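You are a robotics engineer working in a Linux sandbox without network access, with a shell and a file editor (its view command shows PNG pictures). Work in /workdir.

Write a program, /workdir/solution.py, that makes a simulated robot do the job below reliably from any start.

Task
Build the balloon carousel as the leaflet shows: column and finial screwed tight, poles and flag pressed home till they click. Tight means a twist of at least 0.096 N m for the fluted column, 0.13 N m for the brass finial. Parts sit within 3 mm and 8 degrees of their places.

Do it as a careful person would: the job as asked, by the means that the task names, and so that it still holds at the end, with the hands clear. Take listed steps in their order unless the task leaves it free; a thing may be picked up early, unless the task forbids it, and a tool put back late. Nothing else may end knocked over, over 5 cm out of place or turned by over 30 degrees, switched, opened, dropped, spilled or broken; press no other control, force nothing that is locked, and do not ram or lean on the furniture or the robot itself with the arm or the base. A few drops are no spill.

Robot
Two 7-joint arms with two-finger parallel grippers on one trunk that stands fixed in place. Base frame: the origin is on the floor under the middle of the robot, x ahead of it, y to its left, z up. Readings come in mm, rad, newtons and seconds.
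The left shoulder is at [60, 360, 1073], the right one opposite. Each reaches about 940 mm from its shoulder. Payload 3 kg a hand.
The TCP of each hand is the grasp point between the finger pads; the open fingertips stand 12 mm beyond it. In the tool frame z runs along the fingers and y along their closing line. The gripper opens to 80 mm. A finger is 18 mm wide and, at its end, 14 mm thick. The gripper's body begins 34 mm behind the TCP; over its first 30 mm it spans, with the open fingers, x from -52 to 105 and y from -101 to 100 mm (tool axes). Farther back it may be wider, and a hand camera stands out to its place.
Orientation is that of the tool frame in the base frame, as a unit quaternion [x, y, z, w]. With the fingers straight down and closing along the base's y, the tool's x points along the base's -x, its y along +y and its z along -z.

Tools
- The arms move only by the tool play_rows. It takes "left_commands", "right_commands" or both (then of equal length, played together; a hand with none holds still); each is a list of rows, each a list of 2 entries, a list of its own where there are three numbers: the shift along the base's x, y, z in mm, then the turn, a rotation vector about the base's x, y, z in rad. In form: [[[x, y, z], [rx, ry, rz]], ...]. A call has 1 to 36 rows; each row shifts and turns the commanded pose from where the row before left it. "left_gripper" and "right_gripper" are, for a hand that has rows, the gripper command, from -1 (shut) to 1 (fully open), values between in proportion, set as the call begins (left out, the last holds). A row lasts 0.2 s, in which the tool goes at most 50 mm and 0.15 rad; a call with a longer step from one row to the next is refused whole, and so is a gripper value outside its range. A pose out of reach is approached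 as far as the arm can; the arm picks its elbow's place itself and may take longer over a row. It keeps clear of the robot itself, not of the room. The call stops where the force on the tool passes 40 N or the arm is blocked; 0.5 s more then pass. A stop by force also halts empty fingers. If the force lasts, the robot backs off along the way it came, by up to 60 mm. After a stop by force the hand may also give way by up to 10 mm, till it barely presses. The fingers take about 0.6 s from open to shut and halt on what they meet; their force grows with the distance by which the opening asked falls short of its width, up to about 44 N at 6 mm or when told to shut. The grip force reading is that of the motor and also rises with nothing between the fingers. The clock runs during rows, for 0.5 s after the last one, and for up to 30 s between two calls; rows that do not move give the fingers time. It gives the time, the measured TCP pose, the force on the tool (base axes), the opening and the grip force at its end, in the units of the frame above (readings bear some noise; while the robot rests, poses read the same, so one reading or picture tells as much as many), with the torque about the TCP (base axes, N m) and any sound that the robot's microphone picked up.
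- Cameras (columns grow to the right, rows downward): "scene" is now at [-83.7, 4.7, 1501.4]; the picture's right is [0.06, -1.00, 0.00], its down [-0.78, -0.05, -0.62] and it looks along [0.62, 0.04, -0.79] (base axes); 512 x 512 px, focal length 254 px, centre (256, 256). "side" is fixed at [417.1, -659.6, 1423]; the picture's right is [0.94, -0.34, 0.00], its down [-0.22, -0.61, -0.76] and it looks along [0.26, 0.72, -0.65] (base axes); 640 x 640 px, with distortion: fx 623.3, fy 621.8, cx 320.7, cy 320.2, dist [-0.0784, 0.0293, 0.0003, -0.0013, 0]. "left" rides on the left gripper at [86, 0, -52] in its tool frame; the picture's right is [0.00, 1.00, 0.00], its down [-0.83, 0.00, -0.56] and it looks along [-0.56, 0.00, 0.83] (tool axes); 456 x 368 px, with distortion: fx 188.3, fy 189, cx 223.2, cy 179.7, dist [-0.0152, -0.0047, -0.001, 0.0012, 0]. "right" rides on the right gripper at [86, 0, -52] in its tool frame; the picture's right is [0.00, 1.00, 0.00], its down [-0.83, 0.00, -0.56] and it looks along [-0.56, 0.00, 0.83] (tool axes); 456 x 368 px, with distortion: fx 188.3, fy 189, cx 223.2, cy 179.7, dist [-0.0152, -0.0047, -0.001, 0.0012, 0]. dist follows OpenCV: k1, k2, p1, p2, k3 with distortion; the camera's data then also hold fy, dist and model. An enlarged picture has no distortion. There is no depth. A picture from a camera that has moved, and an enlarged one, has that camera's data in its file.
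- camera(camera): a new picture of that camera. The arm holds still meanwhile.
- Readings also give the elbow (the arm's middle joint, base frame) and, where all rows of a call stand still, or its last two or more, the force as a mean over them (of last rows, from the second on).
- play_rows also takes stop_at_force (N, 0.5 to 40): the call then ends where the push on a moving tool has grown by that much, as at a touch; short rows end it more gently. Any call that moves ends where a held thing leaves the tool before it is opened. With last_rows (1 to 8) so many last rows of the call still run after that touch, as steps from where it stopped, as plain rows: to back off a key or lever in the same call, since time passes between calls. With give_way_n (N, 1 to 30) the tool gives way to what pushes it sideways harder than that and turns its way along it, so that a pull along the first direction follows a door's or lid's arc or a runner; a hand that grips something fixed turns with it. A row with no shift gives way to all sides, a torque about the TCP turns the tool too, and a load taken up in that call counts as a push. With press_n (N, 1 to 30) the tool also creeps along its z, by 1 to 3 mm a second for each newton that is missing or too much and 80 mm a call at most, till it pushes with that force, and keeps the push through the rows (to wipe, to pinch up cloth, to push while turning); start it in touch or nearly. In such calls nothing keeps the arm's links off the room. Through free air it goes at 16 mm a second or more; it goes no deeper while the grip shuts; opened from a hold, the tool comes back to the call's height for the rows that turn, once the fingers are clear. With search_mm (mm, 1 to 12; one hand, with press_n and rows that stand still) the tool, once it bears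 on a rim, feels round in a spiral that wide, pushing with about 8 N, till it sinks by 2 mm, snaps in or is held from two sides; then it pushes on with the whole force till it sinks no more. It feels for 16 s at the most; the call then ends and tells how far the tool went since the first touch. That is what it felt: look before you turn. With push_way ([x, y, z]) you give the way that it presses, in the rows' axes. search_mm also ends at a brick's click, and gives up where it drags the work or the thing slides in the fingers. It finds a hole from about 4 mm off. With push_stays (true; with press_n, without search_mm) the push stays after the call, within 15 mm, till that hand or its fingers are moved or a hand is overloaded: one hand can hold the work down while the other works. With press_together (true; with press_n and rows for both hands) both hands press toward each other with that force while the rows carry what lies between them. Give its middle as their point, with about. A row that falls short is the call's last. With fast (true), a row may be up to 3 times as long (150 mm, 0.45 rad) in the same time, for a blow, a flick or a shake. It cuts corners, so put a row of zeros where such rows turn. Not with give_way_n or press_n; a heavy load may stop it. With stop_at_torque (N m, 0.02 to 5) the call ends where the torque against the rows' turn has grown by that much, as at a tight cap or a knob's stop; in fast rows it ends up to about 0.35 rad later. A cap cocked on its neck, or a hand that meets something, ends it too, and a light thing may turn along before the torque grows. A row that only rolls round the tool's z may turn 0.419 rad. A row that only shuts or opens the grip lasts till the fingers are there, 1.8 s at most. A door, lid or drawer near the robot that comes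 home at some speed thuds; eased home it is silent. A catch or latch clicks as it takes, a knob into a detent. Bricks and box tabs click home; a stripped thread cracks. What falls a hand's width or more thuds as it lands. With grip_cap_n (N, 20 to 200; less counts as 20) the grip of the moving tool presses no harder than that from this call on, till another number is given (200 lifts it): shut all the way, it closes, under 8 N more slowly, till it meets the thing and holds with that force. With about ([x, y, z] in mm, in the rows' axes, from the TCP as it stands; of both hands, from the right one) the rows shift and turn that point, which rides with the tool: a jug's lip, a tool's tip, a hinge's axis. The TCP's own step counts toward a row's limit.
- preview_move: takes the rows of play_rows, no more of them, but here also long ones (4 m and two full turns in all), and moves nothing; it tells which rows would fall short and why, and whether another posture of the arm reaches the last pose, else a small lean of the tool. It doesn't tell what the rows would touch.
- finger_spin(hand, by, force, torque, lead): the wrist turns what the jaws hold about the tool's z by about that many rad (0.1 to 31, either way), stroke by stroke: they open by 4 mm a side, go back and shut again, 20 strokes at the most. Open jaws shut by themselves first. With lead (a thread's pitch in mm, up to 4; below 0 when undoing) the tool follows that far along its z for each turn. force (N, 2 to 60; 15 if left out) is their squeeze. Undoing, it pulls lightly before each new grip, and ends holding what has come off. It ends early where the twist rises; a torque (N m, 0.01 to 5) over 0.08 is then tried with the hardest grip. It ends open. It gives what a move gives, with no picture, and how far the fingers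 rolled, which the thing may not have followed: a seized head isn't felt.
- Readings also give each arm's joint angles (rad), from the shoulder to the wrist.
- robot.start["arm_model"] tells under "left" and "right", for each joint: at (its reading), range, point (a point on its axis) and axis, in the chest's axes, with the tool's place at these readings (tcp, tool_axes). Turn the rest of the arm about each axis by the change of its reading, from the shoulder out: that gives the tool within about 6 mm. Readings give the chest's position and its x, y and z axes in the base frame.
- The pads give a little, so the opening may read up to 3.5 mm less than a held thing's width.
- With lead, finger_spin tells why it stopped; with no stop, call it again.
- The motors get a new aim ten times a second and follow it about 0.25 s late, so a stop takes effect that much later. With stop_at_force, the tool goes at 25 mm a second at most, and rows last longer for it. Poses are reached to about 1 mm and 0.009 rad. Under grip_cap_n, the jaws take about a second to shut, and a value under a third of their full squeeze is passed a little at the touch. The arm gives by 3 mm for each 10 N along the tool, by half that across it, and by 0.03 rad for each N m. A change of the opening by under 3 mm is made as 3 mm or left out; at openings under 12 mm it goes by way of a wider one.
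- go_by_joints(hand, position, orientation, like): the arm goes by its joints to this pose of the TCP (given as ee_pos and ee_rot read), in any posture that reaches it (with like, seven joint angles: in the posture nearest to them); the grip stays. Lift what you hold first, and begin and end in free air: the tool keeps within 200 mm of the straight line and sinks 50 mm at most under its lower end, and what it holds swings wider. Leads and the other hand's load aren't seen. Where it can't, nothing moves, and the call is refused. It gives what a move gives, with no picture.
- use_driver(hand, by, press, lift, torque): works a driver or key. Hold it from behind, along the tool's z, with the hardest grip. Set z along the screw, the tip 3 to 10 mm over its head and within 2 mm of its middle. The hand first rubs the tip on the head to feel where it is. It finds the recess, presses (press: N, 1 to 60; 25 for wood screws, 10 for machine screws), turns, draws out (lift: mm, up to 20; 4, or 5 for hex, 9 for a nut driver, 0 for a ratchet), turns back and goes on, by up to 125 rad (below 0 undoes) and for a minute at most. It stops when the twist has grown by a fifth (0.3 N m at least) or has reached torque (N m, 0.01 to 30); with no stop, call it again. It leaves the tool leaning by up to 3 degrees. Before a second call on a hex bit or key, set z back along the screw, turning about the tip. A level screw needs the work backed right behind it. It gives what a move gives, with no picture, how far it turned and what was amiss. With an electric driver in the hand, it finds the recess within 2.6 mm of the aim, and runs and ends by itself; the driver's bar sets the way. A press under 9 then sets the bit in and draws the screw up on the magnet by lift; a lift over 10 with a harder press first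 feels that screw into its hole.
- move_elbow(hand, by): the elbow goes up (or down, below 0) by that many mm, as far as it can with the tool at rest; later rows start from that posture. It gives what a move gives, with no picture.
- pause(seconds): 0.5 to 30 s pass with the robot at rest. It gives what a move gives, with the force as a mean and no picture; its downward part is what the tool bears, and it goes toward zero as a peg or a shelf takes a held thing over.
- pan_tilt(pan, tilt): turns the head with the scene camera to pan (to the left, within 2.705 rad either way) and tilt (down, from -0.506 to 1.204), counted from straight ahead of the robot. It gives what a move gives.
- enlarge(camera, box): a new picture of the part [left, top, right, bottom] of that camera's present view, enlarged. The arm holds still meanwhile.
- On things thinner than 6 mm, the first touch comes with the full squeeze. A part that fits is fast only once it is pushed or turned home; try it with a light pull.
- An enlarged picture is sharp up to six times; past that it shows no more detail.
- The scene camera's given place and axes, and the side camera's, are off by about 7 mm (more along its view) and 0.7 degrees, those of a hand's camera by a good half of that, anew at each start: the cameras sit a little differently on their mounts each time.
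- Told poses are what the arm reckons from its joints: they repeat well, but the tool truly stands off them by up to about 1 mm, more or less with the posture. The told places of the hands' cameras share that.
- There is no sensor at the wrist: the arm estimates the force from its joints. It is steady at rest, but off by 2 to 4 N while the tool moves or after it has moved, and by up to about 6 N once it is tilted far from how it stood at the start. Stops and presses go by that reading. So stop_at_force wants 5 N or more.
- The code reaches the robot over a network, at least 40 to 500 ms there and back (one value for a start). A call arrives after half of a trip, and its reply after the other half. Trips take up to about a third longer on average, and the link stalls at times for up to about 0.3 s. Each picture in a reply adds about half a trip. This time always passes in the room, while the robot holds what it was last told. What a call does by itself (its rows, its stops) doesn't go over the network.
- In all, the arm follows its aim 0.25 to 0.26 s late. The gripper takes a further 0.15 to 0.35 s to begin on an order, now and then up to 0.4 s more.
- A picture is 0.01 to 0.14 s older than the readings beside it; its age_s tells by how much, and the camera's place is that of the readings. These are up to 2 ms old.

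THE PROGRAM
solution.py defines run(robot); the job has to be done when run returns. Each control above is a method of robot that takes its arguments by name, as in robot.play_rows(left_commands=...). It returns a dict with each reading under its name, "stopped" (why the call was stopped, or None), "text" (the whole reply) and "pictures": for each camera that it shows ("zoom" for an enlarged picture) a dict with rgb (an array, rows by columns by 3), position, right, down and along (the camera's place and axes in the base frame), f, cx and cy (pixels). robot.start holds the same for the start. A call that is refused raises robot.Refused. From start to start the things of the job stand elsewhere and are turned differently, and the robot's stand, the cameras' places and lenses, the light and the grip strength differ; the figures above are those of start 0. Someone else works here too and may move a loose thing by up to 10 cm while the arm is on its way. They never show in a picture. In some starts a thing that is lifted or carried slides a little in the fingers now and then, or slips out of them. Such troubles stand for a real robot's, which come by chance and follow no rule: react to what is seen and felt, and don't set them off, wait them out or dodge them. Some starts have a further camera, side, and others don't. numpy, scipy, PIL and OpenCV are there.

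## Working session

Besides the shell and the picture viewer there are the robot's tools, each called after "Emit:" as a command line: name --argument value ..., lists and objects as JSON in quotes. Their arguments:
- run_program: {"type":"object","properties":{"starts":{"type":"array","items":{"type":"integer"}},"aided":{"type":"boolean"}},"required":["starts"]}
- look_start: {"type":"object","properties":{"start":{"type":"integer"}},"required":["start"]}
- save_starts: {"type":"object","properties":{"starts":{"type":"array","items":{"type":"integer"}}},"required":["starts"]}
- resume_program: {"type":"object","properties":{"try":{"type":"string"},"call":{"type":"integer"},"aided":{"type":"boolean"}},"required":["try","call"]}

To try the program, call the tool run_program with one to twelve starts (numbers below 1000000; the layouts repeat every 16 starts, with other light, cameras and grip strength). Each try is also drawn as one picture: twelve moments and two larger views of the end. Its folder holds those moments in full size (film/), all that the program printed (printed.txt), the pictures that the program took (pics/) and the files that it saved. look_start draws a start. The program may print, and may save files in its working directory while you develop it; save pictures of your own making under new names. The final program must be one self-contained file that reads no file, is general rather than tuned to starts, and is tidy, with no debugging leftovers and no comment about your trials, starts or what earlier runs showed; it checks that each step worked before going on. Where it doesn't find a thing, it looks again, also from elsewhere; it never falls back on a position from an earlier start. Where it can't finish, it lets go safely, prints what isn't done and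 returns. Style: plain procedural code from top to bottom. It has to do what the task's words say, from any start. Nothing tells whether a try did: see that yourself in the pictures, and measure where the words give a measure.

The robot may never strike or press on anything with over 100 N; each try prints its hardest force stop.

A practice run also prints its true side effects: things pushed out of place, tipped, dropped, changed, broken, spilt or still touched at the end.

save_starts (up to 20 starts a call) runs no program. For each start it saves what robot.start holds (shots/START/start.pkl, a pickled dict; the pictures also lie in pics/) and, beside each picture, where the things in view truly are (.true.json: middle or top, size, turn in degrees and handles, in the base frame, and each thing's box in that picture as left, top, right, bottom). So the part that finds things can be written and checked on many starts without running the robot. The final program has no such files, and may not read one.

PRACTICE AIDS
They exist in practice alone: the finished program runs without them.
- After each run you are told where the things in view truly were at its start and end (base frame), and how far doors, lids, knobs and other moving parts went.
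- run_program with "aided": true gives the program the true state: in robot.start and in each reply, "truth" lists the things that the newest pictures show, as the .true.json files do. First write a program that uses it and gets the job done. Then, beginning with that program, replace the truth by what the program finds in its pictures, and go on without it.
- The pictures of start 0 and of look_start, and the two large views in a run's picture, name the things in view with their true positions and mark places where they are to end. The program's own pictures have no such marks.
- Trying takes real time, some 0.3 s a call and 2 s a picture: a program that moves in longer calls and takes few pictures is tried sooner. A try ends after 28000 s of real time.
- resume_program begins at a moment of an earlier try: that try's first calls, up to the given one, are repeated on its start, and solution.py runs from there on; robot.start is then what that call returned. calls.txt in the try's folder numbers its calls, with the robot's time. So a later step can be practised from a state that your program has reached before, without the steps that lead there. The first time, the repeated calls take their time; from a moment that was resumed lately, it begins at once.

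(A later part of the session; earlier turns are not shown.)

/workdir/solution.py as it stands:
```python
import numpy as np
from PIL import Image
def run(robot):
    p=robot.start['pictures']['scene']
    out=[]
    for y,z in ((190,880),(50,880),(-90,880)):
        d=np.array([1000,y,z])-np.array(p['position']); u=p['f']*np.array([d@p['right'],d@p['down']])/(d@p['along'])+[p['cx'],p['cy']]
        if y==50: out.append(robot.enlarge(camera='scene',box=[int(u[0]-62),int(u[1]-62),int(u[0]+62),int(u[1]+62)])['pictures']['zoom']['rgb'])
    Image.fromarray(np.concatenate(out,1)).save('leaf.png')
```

View /tmp/o.png

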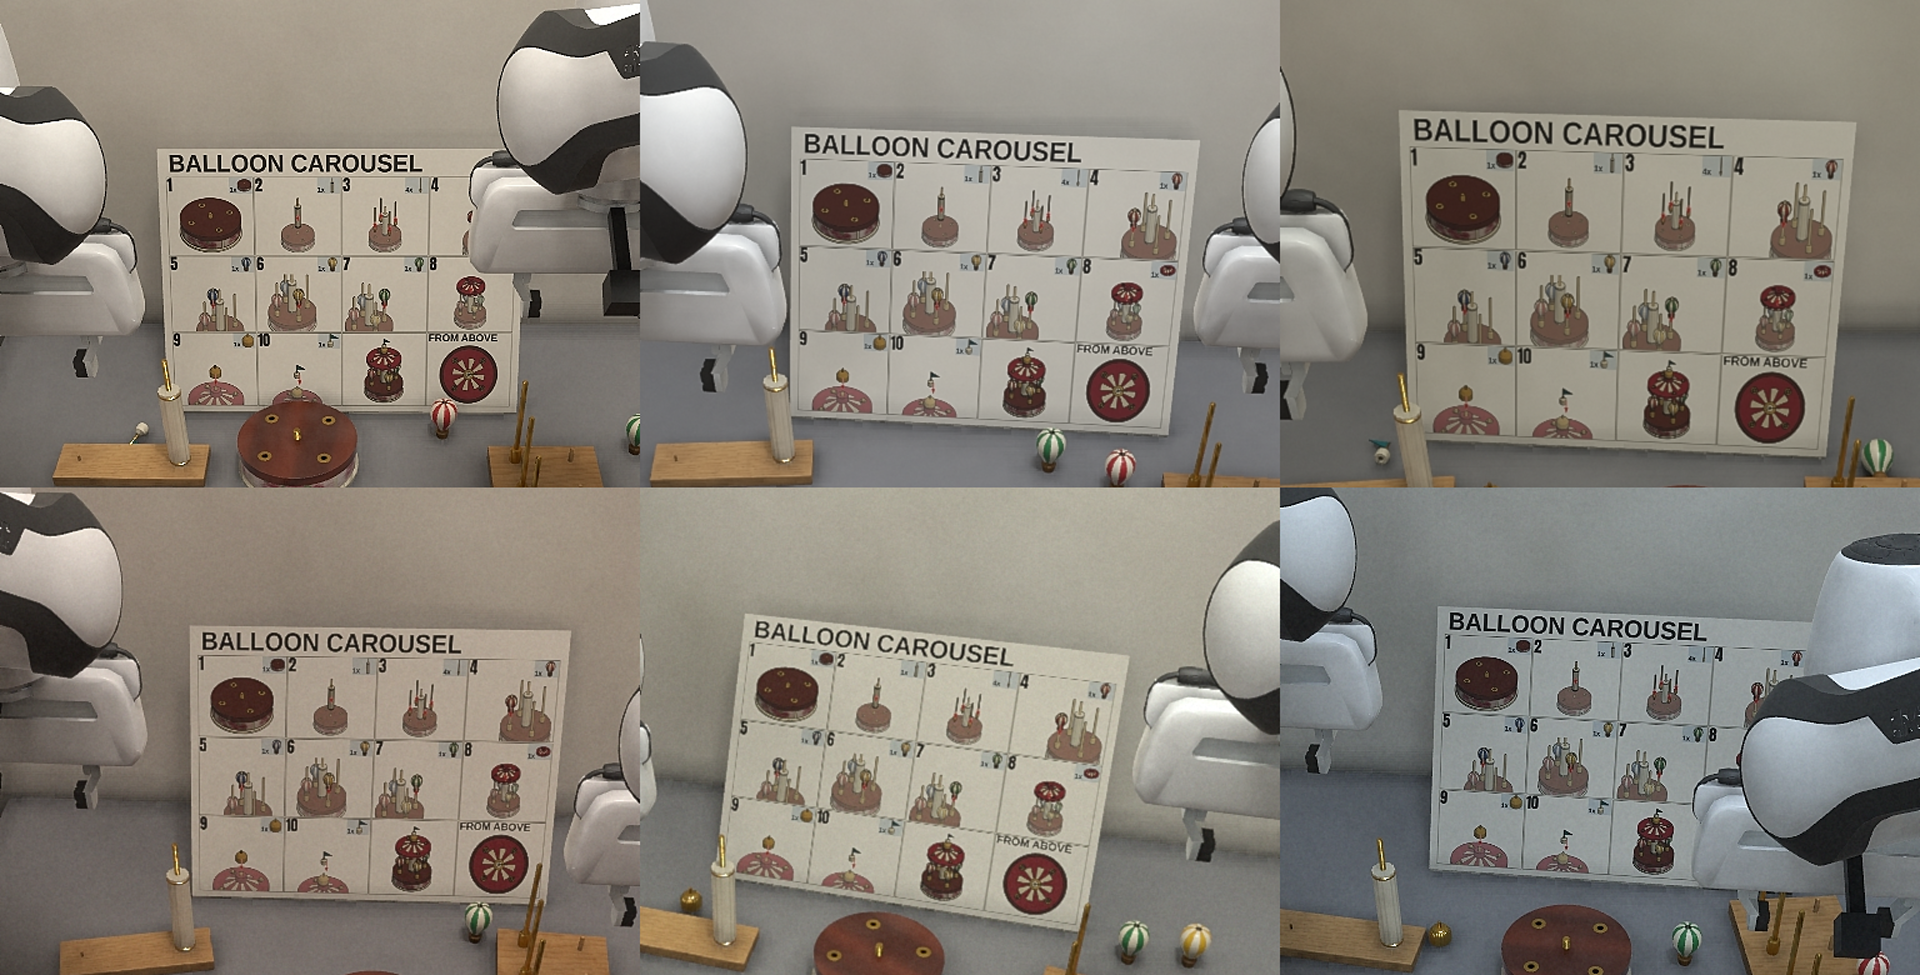

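```bash
cd /workdir && grep -h -B3 -A3 "press_n\|finger_spin" runs/00[4-9]*/solution.py runs/01[0-2]*/solution.py | grep -v "^--" | awk '!s[$0]++' | cut -c1-240 | head -70; grep -h -i "spin\|rolled\|twist" runs/0*/printed.txt | cut -c1-300 | head -30
```

```text
    snap(robot,h,[697,-72,775],60,'c0')
    r=move(robot,h,[697,-72,873],step=2,stop_at_force=6); show(r,h,'touch')
    snap(robot,h,[697,-72,775],60,'c1')
    r=note(robot.play_rows(left_commands=[ZERO]*5,press_n=8)); show(r,h,'press')
    snap(robot,h,[697,-72,775],60,'c2')
    for i in range(3):
        r=note(robot.finger_spin(hand=h,by=9,force=30,torque=0.2,lead=1.25)); show(r,h,'spin')
        snap(robot,h,[697,-72,775],60,f'c{3+i}')
        tr(robot.camera(camera=h),['fluted column','carousel base'])
    dump()
    move(robot,h,[697.3,-72,876],orient(10))
    settle(robot,h,np.array([697.3,-72,867]),orient(10),2)
    r=grip(robot,h,0); show(r,h,'grip')
    r=note(robot.play_rows(left_commands=[ZERO]*8,press_n=25)); show(r,h,'press')
    for i in range(22):
        r=note(robot.play_rows(left_commands=[[[0,0,0],[0,0,-0.03]]]*4,press_n=25)); show(r,h,'turn')
        print('    ',Rot.from_quat(r['left_ee_rot']).as_euler('zyx',degrees=True).round(1),yaws(robot,h))
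                if r['right_force'][2]>32: break
        else:
            r=move(robot,h,[*H,865],step=2,stop_at_force=6); show(r,h,'touch')
            r=note(robot.play_rows(right_commands=[ZERO]*8,press_n=28)); show(r,h,'press')
        snap(robot,h,[*H,765],60,f'p{k}_1')
        r=grip(robot,h,30)
        move(robot,h,[*H,950])
    r=move(robot,h,[*B,900],step=2,stop_at_force=6); show(r,h,'down')
    snap(robot,h,[*B,900],60,'f1')
        r=note(robot.finger_spin(hand=h,by=7,force=20,torque=0.2,lead=1.0)); show(r,h,'spin')
        print(yaws(robot,h))
    h='left'
    B=np.array([699,-70.3]); 
        r=note(robot.finger_spin(hand=h,by=6,force=20,torque=0.06,lead=1.0)); show(r,h,'spin')
    print(r['text'])
    grip(robot,h,45)
    move(robot,h,[*B,912],orient(-90)); move(robot,h,[*B,912],orient(10))
    settle(robot,h,np.array([*B,908]),orient(10),2)
    r=note(robot.play_rows(left_commands=[ZERO]*8,press_n=15)); show(r,h,'press')
    for i in range(14):
        r=note(robot.play_rows(left_commands=[[[0,0,0],[0,0,-0.04]]]*5,press_n=15)); show(r,h,'turn')
        print('    ',yaws(robot,h))
    grip(robot,h,45); move(robot,h,[*B,1000]); move(robot,h,[*B,1000],orient(-60))
    # flag
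spin t 46.0 [697.2, -72.3, 878.7] [0.978, 0.21, 0.0, -0.001] F [0.2, -0.7, -0.3] T [0.0, 0.11, -0.09] op 11.9 0.0 ['fingers rolled: 9.006', 'strokes: 4']
spin t 84.9 [697.6, -72.0, 876.1] [0.913, 0.408, 0.001, 0.002] F [-0.5, 1.1, -0.8] T [-0.2, -0.03, -0.05] op 11.9 0.0 ['fingers rolled: 9.006', 'strokes: 4']
spin t 128.6 [698.7, -74.4, 876.7] [0.809, 0.587, 0.004, -0.001] F [-1.1, 0.0, -0.4] T [0.02, -0.08, -0.04] op 11.9 0.1 ['fingers rolled: 9.006', 'strokes: 5']
spin t 436.0 [699.0, -70.4, 913.5] [0.936, -0.353, 0.003, 0.0] F [-0.4, -0.8, -1.5] T [0.02, -0.02, 0.02] op 38.5 0.0 ['stops so far: 2, the hardest at 53 N', 'fingers rolled: 6.999', 'strokes: 3']
spin t 474.7 [698.8, -70.3, 912.7] [0.659, 0.752, 0.004, 0.0] F [-0.6, 0.0, -0.6] T [-0.03, 0.02, -0.07] op 38.5 0.1 ['stops so far: 2, the hardest at 53 N', 'fingers rolled: 6.999', 'strokes: 4']
spin t 505.0 [698.0, -70.1, 911.4] [0.882, 0.472, 0.009, -0.001] F [-1.4, -1.2, -1.9] T [0.11, -0.08, -0.01] op 38.5 0.0 ['stops so far: 2, the hardest at 53 N', 'fingers rolled: 6.999', 'strokes: 4']
spin t 572.5 [698.6, -69.9, 910.0] [0.393, 0.919, 0.008, 0.005] F [-1.1, 0.1, -1.8] T [-0.11, -0.02, -0.1] op 38.8 0.1 ['stops so far: 2, the hardest at 53 N', 'fingers rolled: 6.004', 'strokes: 10']
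spin t 629.2 [698.4, -70.0, 909.6] [0.25, 0.968, 0.007, 0.006] F [0.5, 0.2, -0.7] T [-0.06, 0.09, -0.17] op 37.8 0.0 ['stops so far: 2, the hardest at 53 N', 'fingers rolled: 6.004', 'strokes: 9']
spin t 675.6 [699.0, -70.5, 908.6] [0.517, 0.856, 0.009, 0.002] F [-0.5, -0.8, -0.2] T [-0.02, 0.03, -0.11] op 37.8 0.1 ['stops so far: 2, the hardest at 53 N', 'fingers rolled: 4.52', 'strokes: 8', 'stopped: the twist at the wrist rose to the torque asked for']
fingers rolled: 4.52
stopped: the twist at the wrist rose to the torque asked for
```

```bash
cd /workdir && grep -l "press_n=25" runs/*/solution.py; for d in $(grep -l "press_n=25\|press_n=15" runs/*/solution.py); do echo == $d; grep -A1 "^turn\|^press\|^grip" $(dirname $d)/printed.txt | grep -v "^--" | cut -c1-200 | head -36; done | head -90
```

```text
runs/007_start10/solution.py
== runs/007_start10/solution.py
grip t 95.8 [697.3, -72.3, 866.9] [-0.089, 0.996, -0.001, 0.0] F [-0.1, -0.9, 1.9] T [0.03, -0.12, -0.07] op 22.8 38.1 []
press t 98.0 [697.4, -72.3, 866.9] [-0.088, 0.996, -0.001, 0.002] F [-9.2, 4.0, 25.3] T [0.21, 0.11, -0.08] op 22.8 38.2 []
turn t 99.3 [697.4, -72.3, 866.8] [-0.03, 1.0, -0.002, 0.003] F [-8.0, 4.0, 26.4] T [0.21, 0.31, -0.04] op 22.8 37.9 []
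     [176.6   0.4 179.8] {'l base': (72.0, [697.0, -72.0, 747.0]), 'column': (-27.0, [697.0, -72.0, 832.0])}
turn t 100.8 [697.4, -72.3, 866.8] [0.031, 1.0, -0.002, 0.002] F [-8.5, 4.5, 25.8] T [0.28, 0.25, 0.05] op 22.8 37.6 []
     [-176.4    0.2  179.8] {'l base': (72.0, [697.0, -72.0, 747.0]), 'column': (-34.0, [698.0, -72.0, 832.0])}
turn t 102.2 [697.4, -72.3, 866.8] [0.092, 0.996, -0.002, 0.002] F [-8.1, 3.7, 24.1] T [-0.04, 0.27, -0.04] op 22.8 38.2 []
     [-169.4    0.2  179.8] {'l base': (72.0, [697.0, -72.0, 747.0]), 'column': (-41.0, [698.0, -72.0, 832.0])}
turn t 103.7 [697.4, -72.2, 866.7] [0.15, 0.989, -0.002, 0.003] F [-5.1, 1.9, 23.5] T [0.03, 0.34, -0.04] op 22.8 38.0 []
     [-162.8    0.3  179.7] {'l base': (72.0, [697.0, -72.0, 747.0]), 'column': (-47.0, [698.0, -72.0, 832.0])}
turn t 105.2 [697.6, -72.3, 866.7] [0.208, 0.978, -0.002, 0.003] F [-10.0, 5.9, 25.0] T [-0.29, -0.02, -0.02] op 22.8 38.4 []
     [-156.     0.3  179.7] {'l base': (72.0, [697.0, -72.0, 747.0]), 'column': (-54.0, [698.0, -72.0, 832.0])}
turn t 106.7 [697.6, -72.3, 866.7] [0.266, 0.964, -0.003, 0.003] F [-5.7, 5.7, 26.8] T [-0.08, 0.33, 0.1] op 22.8 38.4 []
     [-149.1    0.2  179.6] {'l base': (72.0, [698.0, -72.0, 747.0]), 'column': (-61.0, [698.0, -72.0, 832.0])}
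turn t 108.1 [697.7, -72.3, 866.7] [0.321, 0.947, -0.002, 0.005] F [-7.3, 6.2, 25.5] T [-0.24, 0.19, 0.26] op 22.8 38.2 []
     [-142.5    0.5  179.6] {'l base': (72.0, [698.0, -72.0, 747.0]), 'column': (-67.0, [698.0, -72.0, 832.0])}
turn t 109.6 [698.4, -73.0, 866.7] [0.376, 0.926, -0.003, 0.01] F [-5.3, 4.6, 23.6] T [-0.37, 0.01, 0.15] op 22.8 38.1 []
     [-135.8    0.9  179.2] {'l base': (72.0, [698.0, -72.0, 747.0]), 'column': (-67.0, [698.0, -72.0, 832.0])}
turn t 111.0 [698.6, -73.3, 866.7] [0.43, 0.903, -0.004, 0.011] F [-5.8, 3.6, 23.1] T [-0.13, 0.02, 0.25] op 22.4 37.8 []
     [-129.1    0.9  179. ] {'l base': (72.0, [698.0, -72.0, 747.0]), 'column': (-67.0, [698.0, -72.0, 832.0])}
turn t 112.5 [698.8, -73.7, 866.7] [0.482, 0.876, -0.004, 0.01] F [-6.0, 1.2, 24.6] T [-0.19, 0.09, 0.43] op 22.8 37.8 []
     [-122.4    0.8  179. ] {'l base': (72.0, [698.0, -72.0, 747.0]), 'column': (-67.0, [698.0, -72.0, 832.0])}
turn t 114.0 [698.7, -74.0, 866.7] [0.534, 0.846, -0.005, 0.011] F [-3.2, -0.2, 24.4] T [-0.07, 0.1, 0.44] op 22.8 38.5 []
     [-115.5    0.8  178.8] {'l base': (72.0, [698.0, -72.0, 747.0]), 'column': (-67.0, [698.0, -72.0, 832.0])}
turn t 115.4 [698.5, -74.0, 866.7] [0.587, 0.81, -0.002, 0.008] F [-3.6, -0.3, 24.5] T [0.05, 0.1, 0.33] op 22.8 38.2 []
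     [-108.1    0.6  179.3] {'l base': (72.0, [698.0, -72.0, 747.0]), 'column': (-67.0, [698.0, -72.0, 832.0])}
turn t 116.9 [698.3, -74.2, 866.7] [0.635, 0.772, -0.002, 0.008] F [-2.8, 0.1, 25.5] T [0.02, 0.12, 0.19] op 22.4 38.2 []
     [-101.1    0.6  179.2] {'l base': (72.0, [698.0, -72.0, 747.0]), 'column': (-67.0, [698.0, -72.0, 832.0])}
turn t 118.3 [698.1, -74.4, 866.8] [0.677, 0.736, -0.001, 0.009] F [-6.0, 1.5, 25.3] T [0.01, -0.04, 0.42] op 22.4 38.2 []
     [-94.8   0.7 179.2] {'l base': (72.0, [698.0, -72.0, 747.0]), 'column': (-67.0, [698.0, -72.0, 832.0])}
turn t 119.8 [697.9, -74.4, 866.8] [0.72, 0.694, -0.001, 0.009] F [-5.9, -0.9, 26.1] T [0.0, 0.1, 0.45] op 22.8 38.5 []
     [-87.9   0.6 179.2] {'l base': (72.0, [698.0, -72.0, 747.0]), 'column': (-67.0, [698.0, -72.0, 832.0])}
turn t 121.3 [697.6, -74.4, 866.8] [0.762, 0.648, 0.0, 0.007] F [-5.5, 1.0, 25.3] T [-0.14, 0.19, 0.31] op 22.8 38.2 []
     [-80.8   0.5 179.4] {'l base': (72.0, [698.0, -72.0, 747.0]), 'column': (-67.0, [698.0, -72.0, 832.0])}
turn t 122.7 [697.3, -74.2, 866.8] [0.801, 0.599, 0.001, 0.006] F [-7.4, 2.2, 25.0] T [0.01, 0.03, 0.25] op 22.8 38.5 []
     [-73.6   0.5 179.5] {'l base': (72.0, [698.0, -72.0, 747.0]), 'column': (-67.0, [698.0, -72.0, 832.0])}
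== runs/011_start10/solution.py
grip t 684.6 [699.0, -70.3, 907.9] [-0.084, 0.996, -0.003, 0.0] F [-0.1, -2.0, -1.2] T [0.02, -0.08, -0.05] op 24.1 38.0 ['stops so far: 2, the hardest at 53 N']
press t 686.8 [699.3, -70.6, 907.8] [-0.085, 0.996, -0.003, 0.001] F [-7.5, 3.4, 16.4] T [0.09, -0.05, -0.04] op 23.8 38.0 ['stops so far: 2, the hardest at 53 N']
turn t 688.4 [699.3, -70.5, 907.7] [0.013, 1.0, -0.004, 0.0] F [-5.9, 2.5, 16.3] T [-0.04, 0.2, 0.12] op 24.1 38.4 ['stops so far: 2, the hardest at 53 N']
     {'l base': (70.0, [699.0, -70.0, 747.0]), 'column': (-69.0, [699.0, -70.0, 832.0]), 'finial': (-57.0, [699.0, -70.0, 906.0])}
turn t 690.0 [699.5, -70.5, 907.3] [0.107, 0.994, -0.004, 0.001] F [-6.6, 0.6, 14.9] T [-0.04, -0.01, 0.14] op 24.1 38.1 ['stops so far: 2, the hardest at 53 N']
     {'l base': (70.0, [699.0, -70.0, 747.0]), 'column': (-69.0, [699.0, -70.0, 832.0]), 'finial': (-67.0, [699.0, -70.0, 906.0])}
turn t 691.7 [699.8, -70.6, 905.9] [0.21, 0.978, -0.004, 0.002] F [-2.8, -1.1, 13.2] T [-0.1, -0.04, 0.1] op 24.1 37.6 ['stops so far: 2, the hardest at 53 N']
     {'l base': (70.0, [699.0, -70.0, 747.0]), 'column': (-69.0, [699.0, -70.0, 832.0]), 'finial': (-68.0, [699.0, -70.0, 906.0])}
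turn t 693.4 [700.3, -71.2, 904.9] [0.306, 0.952, -0.001, 0.001] F [-2.0, -0.4, 14.7] T [0.0, 0.08, 0.04] op 23.8 38.6 ['stops so far: 2, the hardest at 53 N']
     {'l base': (70.0, [699.0, -70.0, 747.0]), 'column': (-69.0, [699.0, -70.0, 832.0]), 'finial': (-69.0, [699.0, -70.0, 906.0])}
turn t 695.0 [700.5, -71.6, 904.2] [0.4, 0.916, -0.003, 0.002] F [-2.7, 0.7, 14.2] T [-0.17, 0.16, -0.01] op 23.4 38.8 ['stops so far: 2, the hardest at 53 N']
     {'l base': (70.0, [699.0, -70.0, 747.0]), 'column': (-69.0, [699.0, -70.0, 832.0]), 'finial': (-69.0, [699.0, -70.0, 906.0])}
turn t 696.7 [699.9, -71.7, 903.3] [0.489, 0.872, -0.002, 0.001] F [-2.6, -3.9, 13.5] T [0.17, -0.04, 0.09] op 23.4 38.4 ['stops so far: 2, the hardest at 53 N']
     {'l base': (70.0, [699.0, -70.0, 747.0]), 'column': (-69.0, [699.0, -70.0, 832.0]), 'finial': (-76.0, [699.0, -70.0, 906.0])}
turn t 698.4 [699.7, -72.0, 903.3] [0.572, 0.82, -0.001, 0.0] F [-2.9, -2.1, 16.1] T [-0.11, 0.0, 0.02] op 23.4 38.5 ['stops so far: 2, the hardest at 53 N']
     {'l base': (70.0, [699.0, -70.0, 747.0]), 'column': (-69.0, [699.0, -70.0, 832.0]), 'finial': (-87.0, [699.0, -70.0, 906.0])}
turn t 700.1 [699.5, -71.8, 903.0] [0.651, 0.759, -0.001, 0.001] F [-3.2, -3.2, 14.9] T [0.18, -0.02, 0.24] op 23.4 37.9 ['stops so far: 2, the hardest at 53 N']
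     {'l base': (70.0, [699.0, -70.0, 747.0]), 'column': (-69.0, [699.0, -70.0, 832.0]), 'finial': (-97.0, [699.0, -70.0, 906.0])}
turn t 701.8 [699.4, -71.3, 900.9] [0.722, 0.692, 0.001, 0.002] F [-3.0, -3.1, 12.4] T [0.14, 0.01, 0.26] op 24.1 37.7 ['stops so far: 2, the hardest at 53 N']
     {'l base': (70.0, [699.0, -70.0, 747.0]), 'column': (-69.0, [699.0, -70.0, 832.0]), 'finial': (-97.0, [699.0, -70.0, 906.0])}
turn t 703.5 [698.8, -71.5, 900.2] [0.789, 0.614, 0.001, -0.001] F [-5.8, 0.2, 13.9] T [-0.18, -0.2, 0.16] op 24.5 38.6 ['stops so far: 2, the hardest at 53 N']
     {'l base': (70.0, [699.0, -70.0, 747.0]), 'column': (-69.0, [699.0, -70.0, 832.0]), 'finial': (-99.0, [699.0, -70.0, 906.0])}
turn t 705.1 [698.7, -71.3, 900.1] [0.847, 0.532, 0.002, 0.002] F [-5.3, -0.1, 14.0] T [0.02, 0.02, 0.01] op 24.5 37.7 ['stops so far: 2, the hardest at 53 N']
     {'l base': (70.0, [699.0, -70.0, 747.0]), 'column': (-69.0, [699.0, -70.0, 832.0]), 'finial': (-110.0, [699.0, -70.0, 906.0])}
turn t 706.8 [698.5, -71.1, 899.3] [0.896, 0.444, 0.002, 0.001] F [-3.4, -3.1, 13.8] T [0.21, 0.21, 0.02] op 23.8 37.9 ['stops so far: 2, the hardest at 53 N']
     {'l base': (70.0, [699.0, -70.0, 747.0]), 'column': (-69.0, [699.0, -70.0, 832.0]), 'finial': (-115.0, [699.0, -70.0, 906.0])}
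turn t 708.5 [698.5, -71.2, 899.3] [0.935, 0.356, 0.002, 0.0] F [-5.8, 0.1, 14.6] T [0.05, 0.1, 0.09] op 23.4 37.9 ['stops so far: 2, the hardest at 53 N']
     {'l base': (70.0, [699.0, -70.0, 747.0]), 'column': (-69.0, [699.0, -70.0, 832.0]), 'finial': (-121.0, [699.0, -70.0, 906.0])}
turn t 710.1 [699.0, -70.0, 898.9] [0.965, 0.262, 0.005, 0.0] F [-7.1, 4.1, 16.1] T [-0.03, -0.06, 0.34] op 23.4 38.1 ['stops so far: 2, the hardest at 53 N']
     {'l base': (69.0, [700.0, -69.0, 747.0]), 'column': (-70.0, [700.0, -69.0, 832.0]), 'finial': (-132.0, [700.0, -70.0, 906.0])}
grip t 728.3 [696.2, 108.0, 734.7] [0.844, 0.536, 0.002, -0.001] F [-0.1, -1.1, 0.3] T [0.09, 0.09, -0.07] op 12.2 37.7 ['stops so far: 2, the hardest at 53 N']
aim [ 503.8   15.6 1084.6] [ 0.4 -0.9 -0.5] [-0.004 -0.001  0.006] [-0.307, 0.068, 1.269, 2.41, 1.054, -0.459, -0.813] [1.2, 0.1, -2.4] [0.04, -0.39, -0.19]
```

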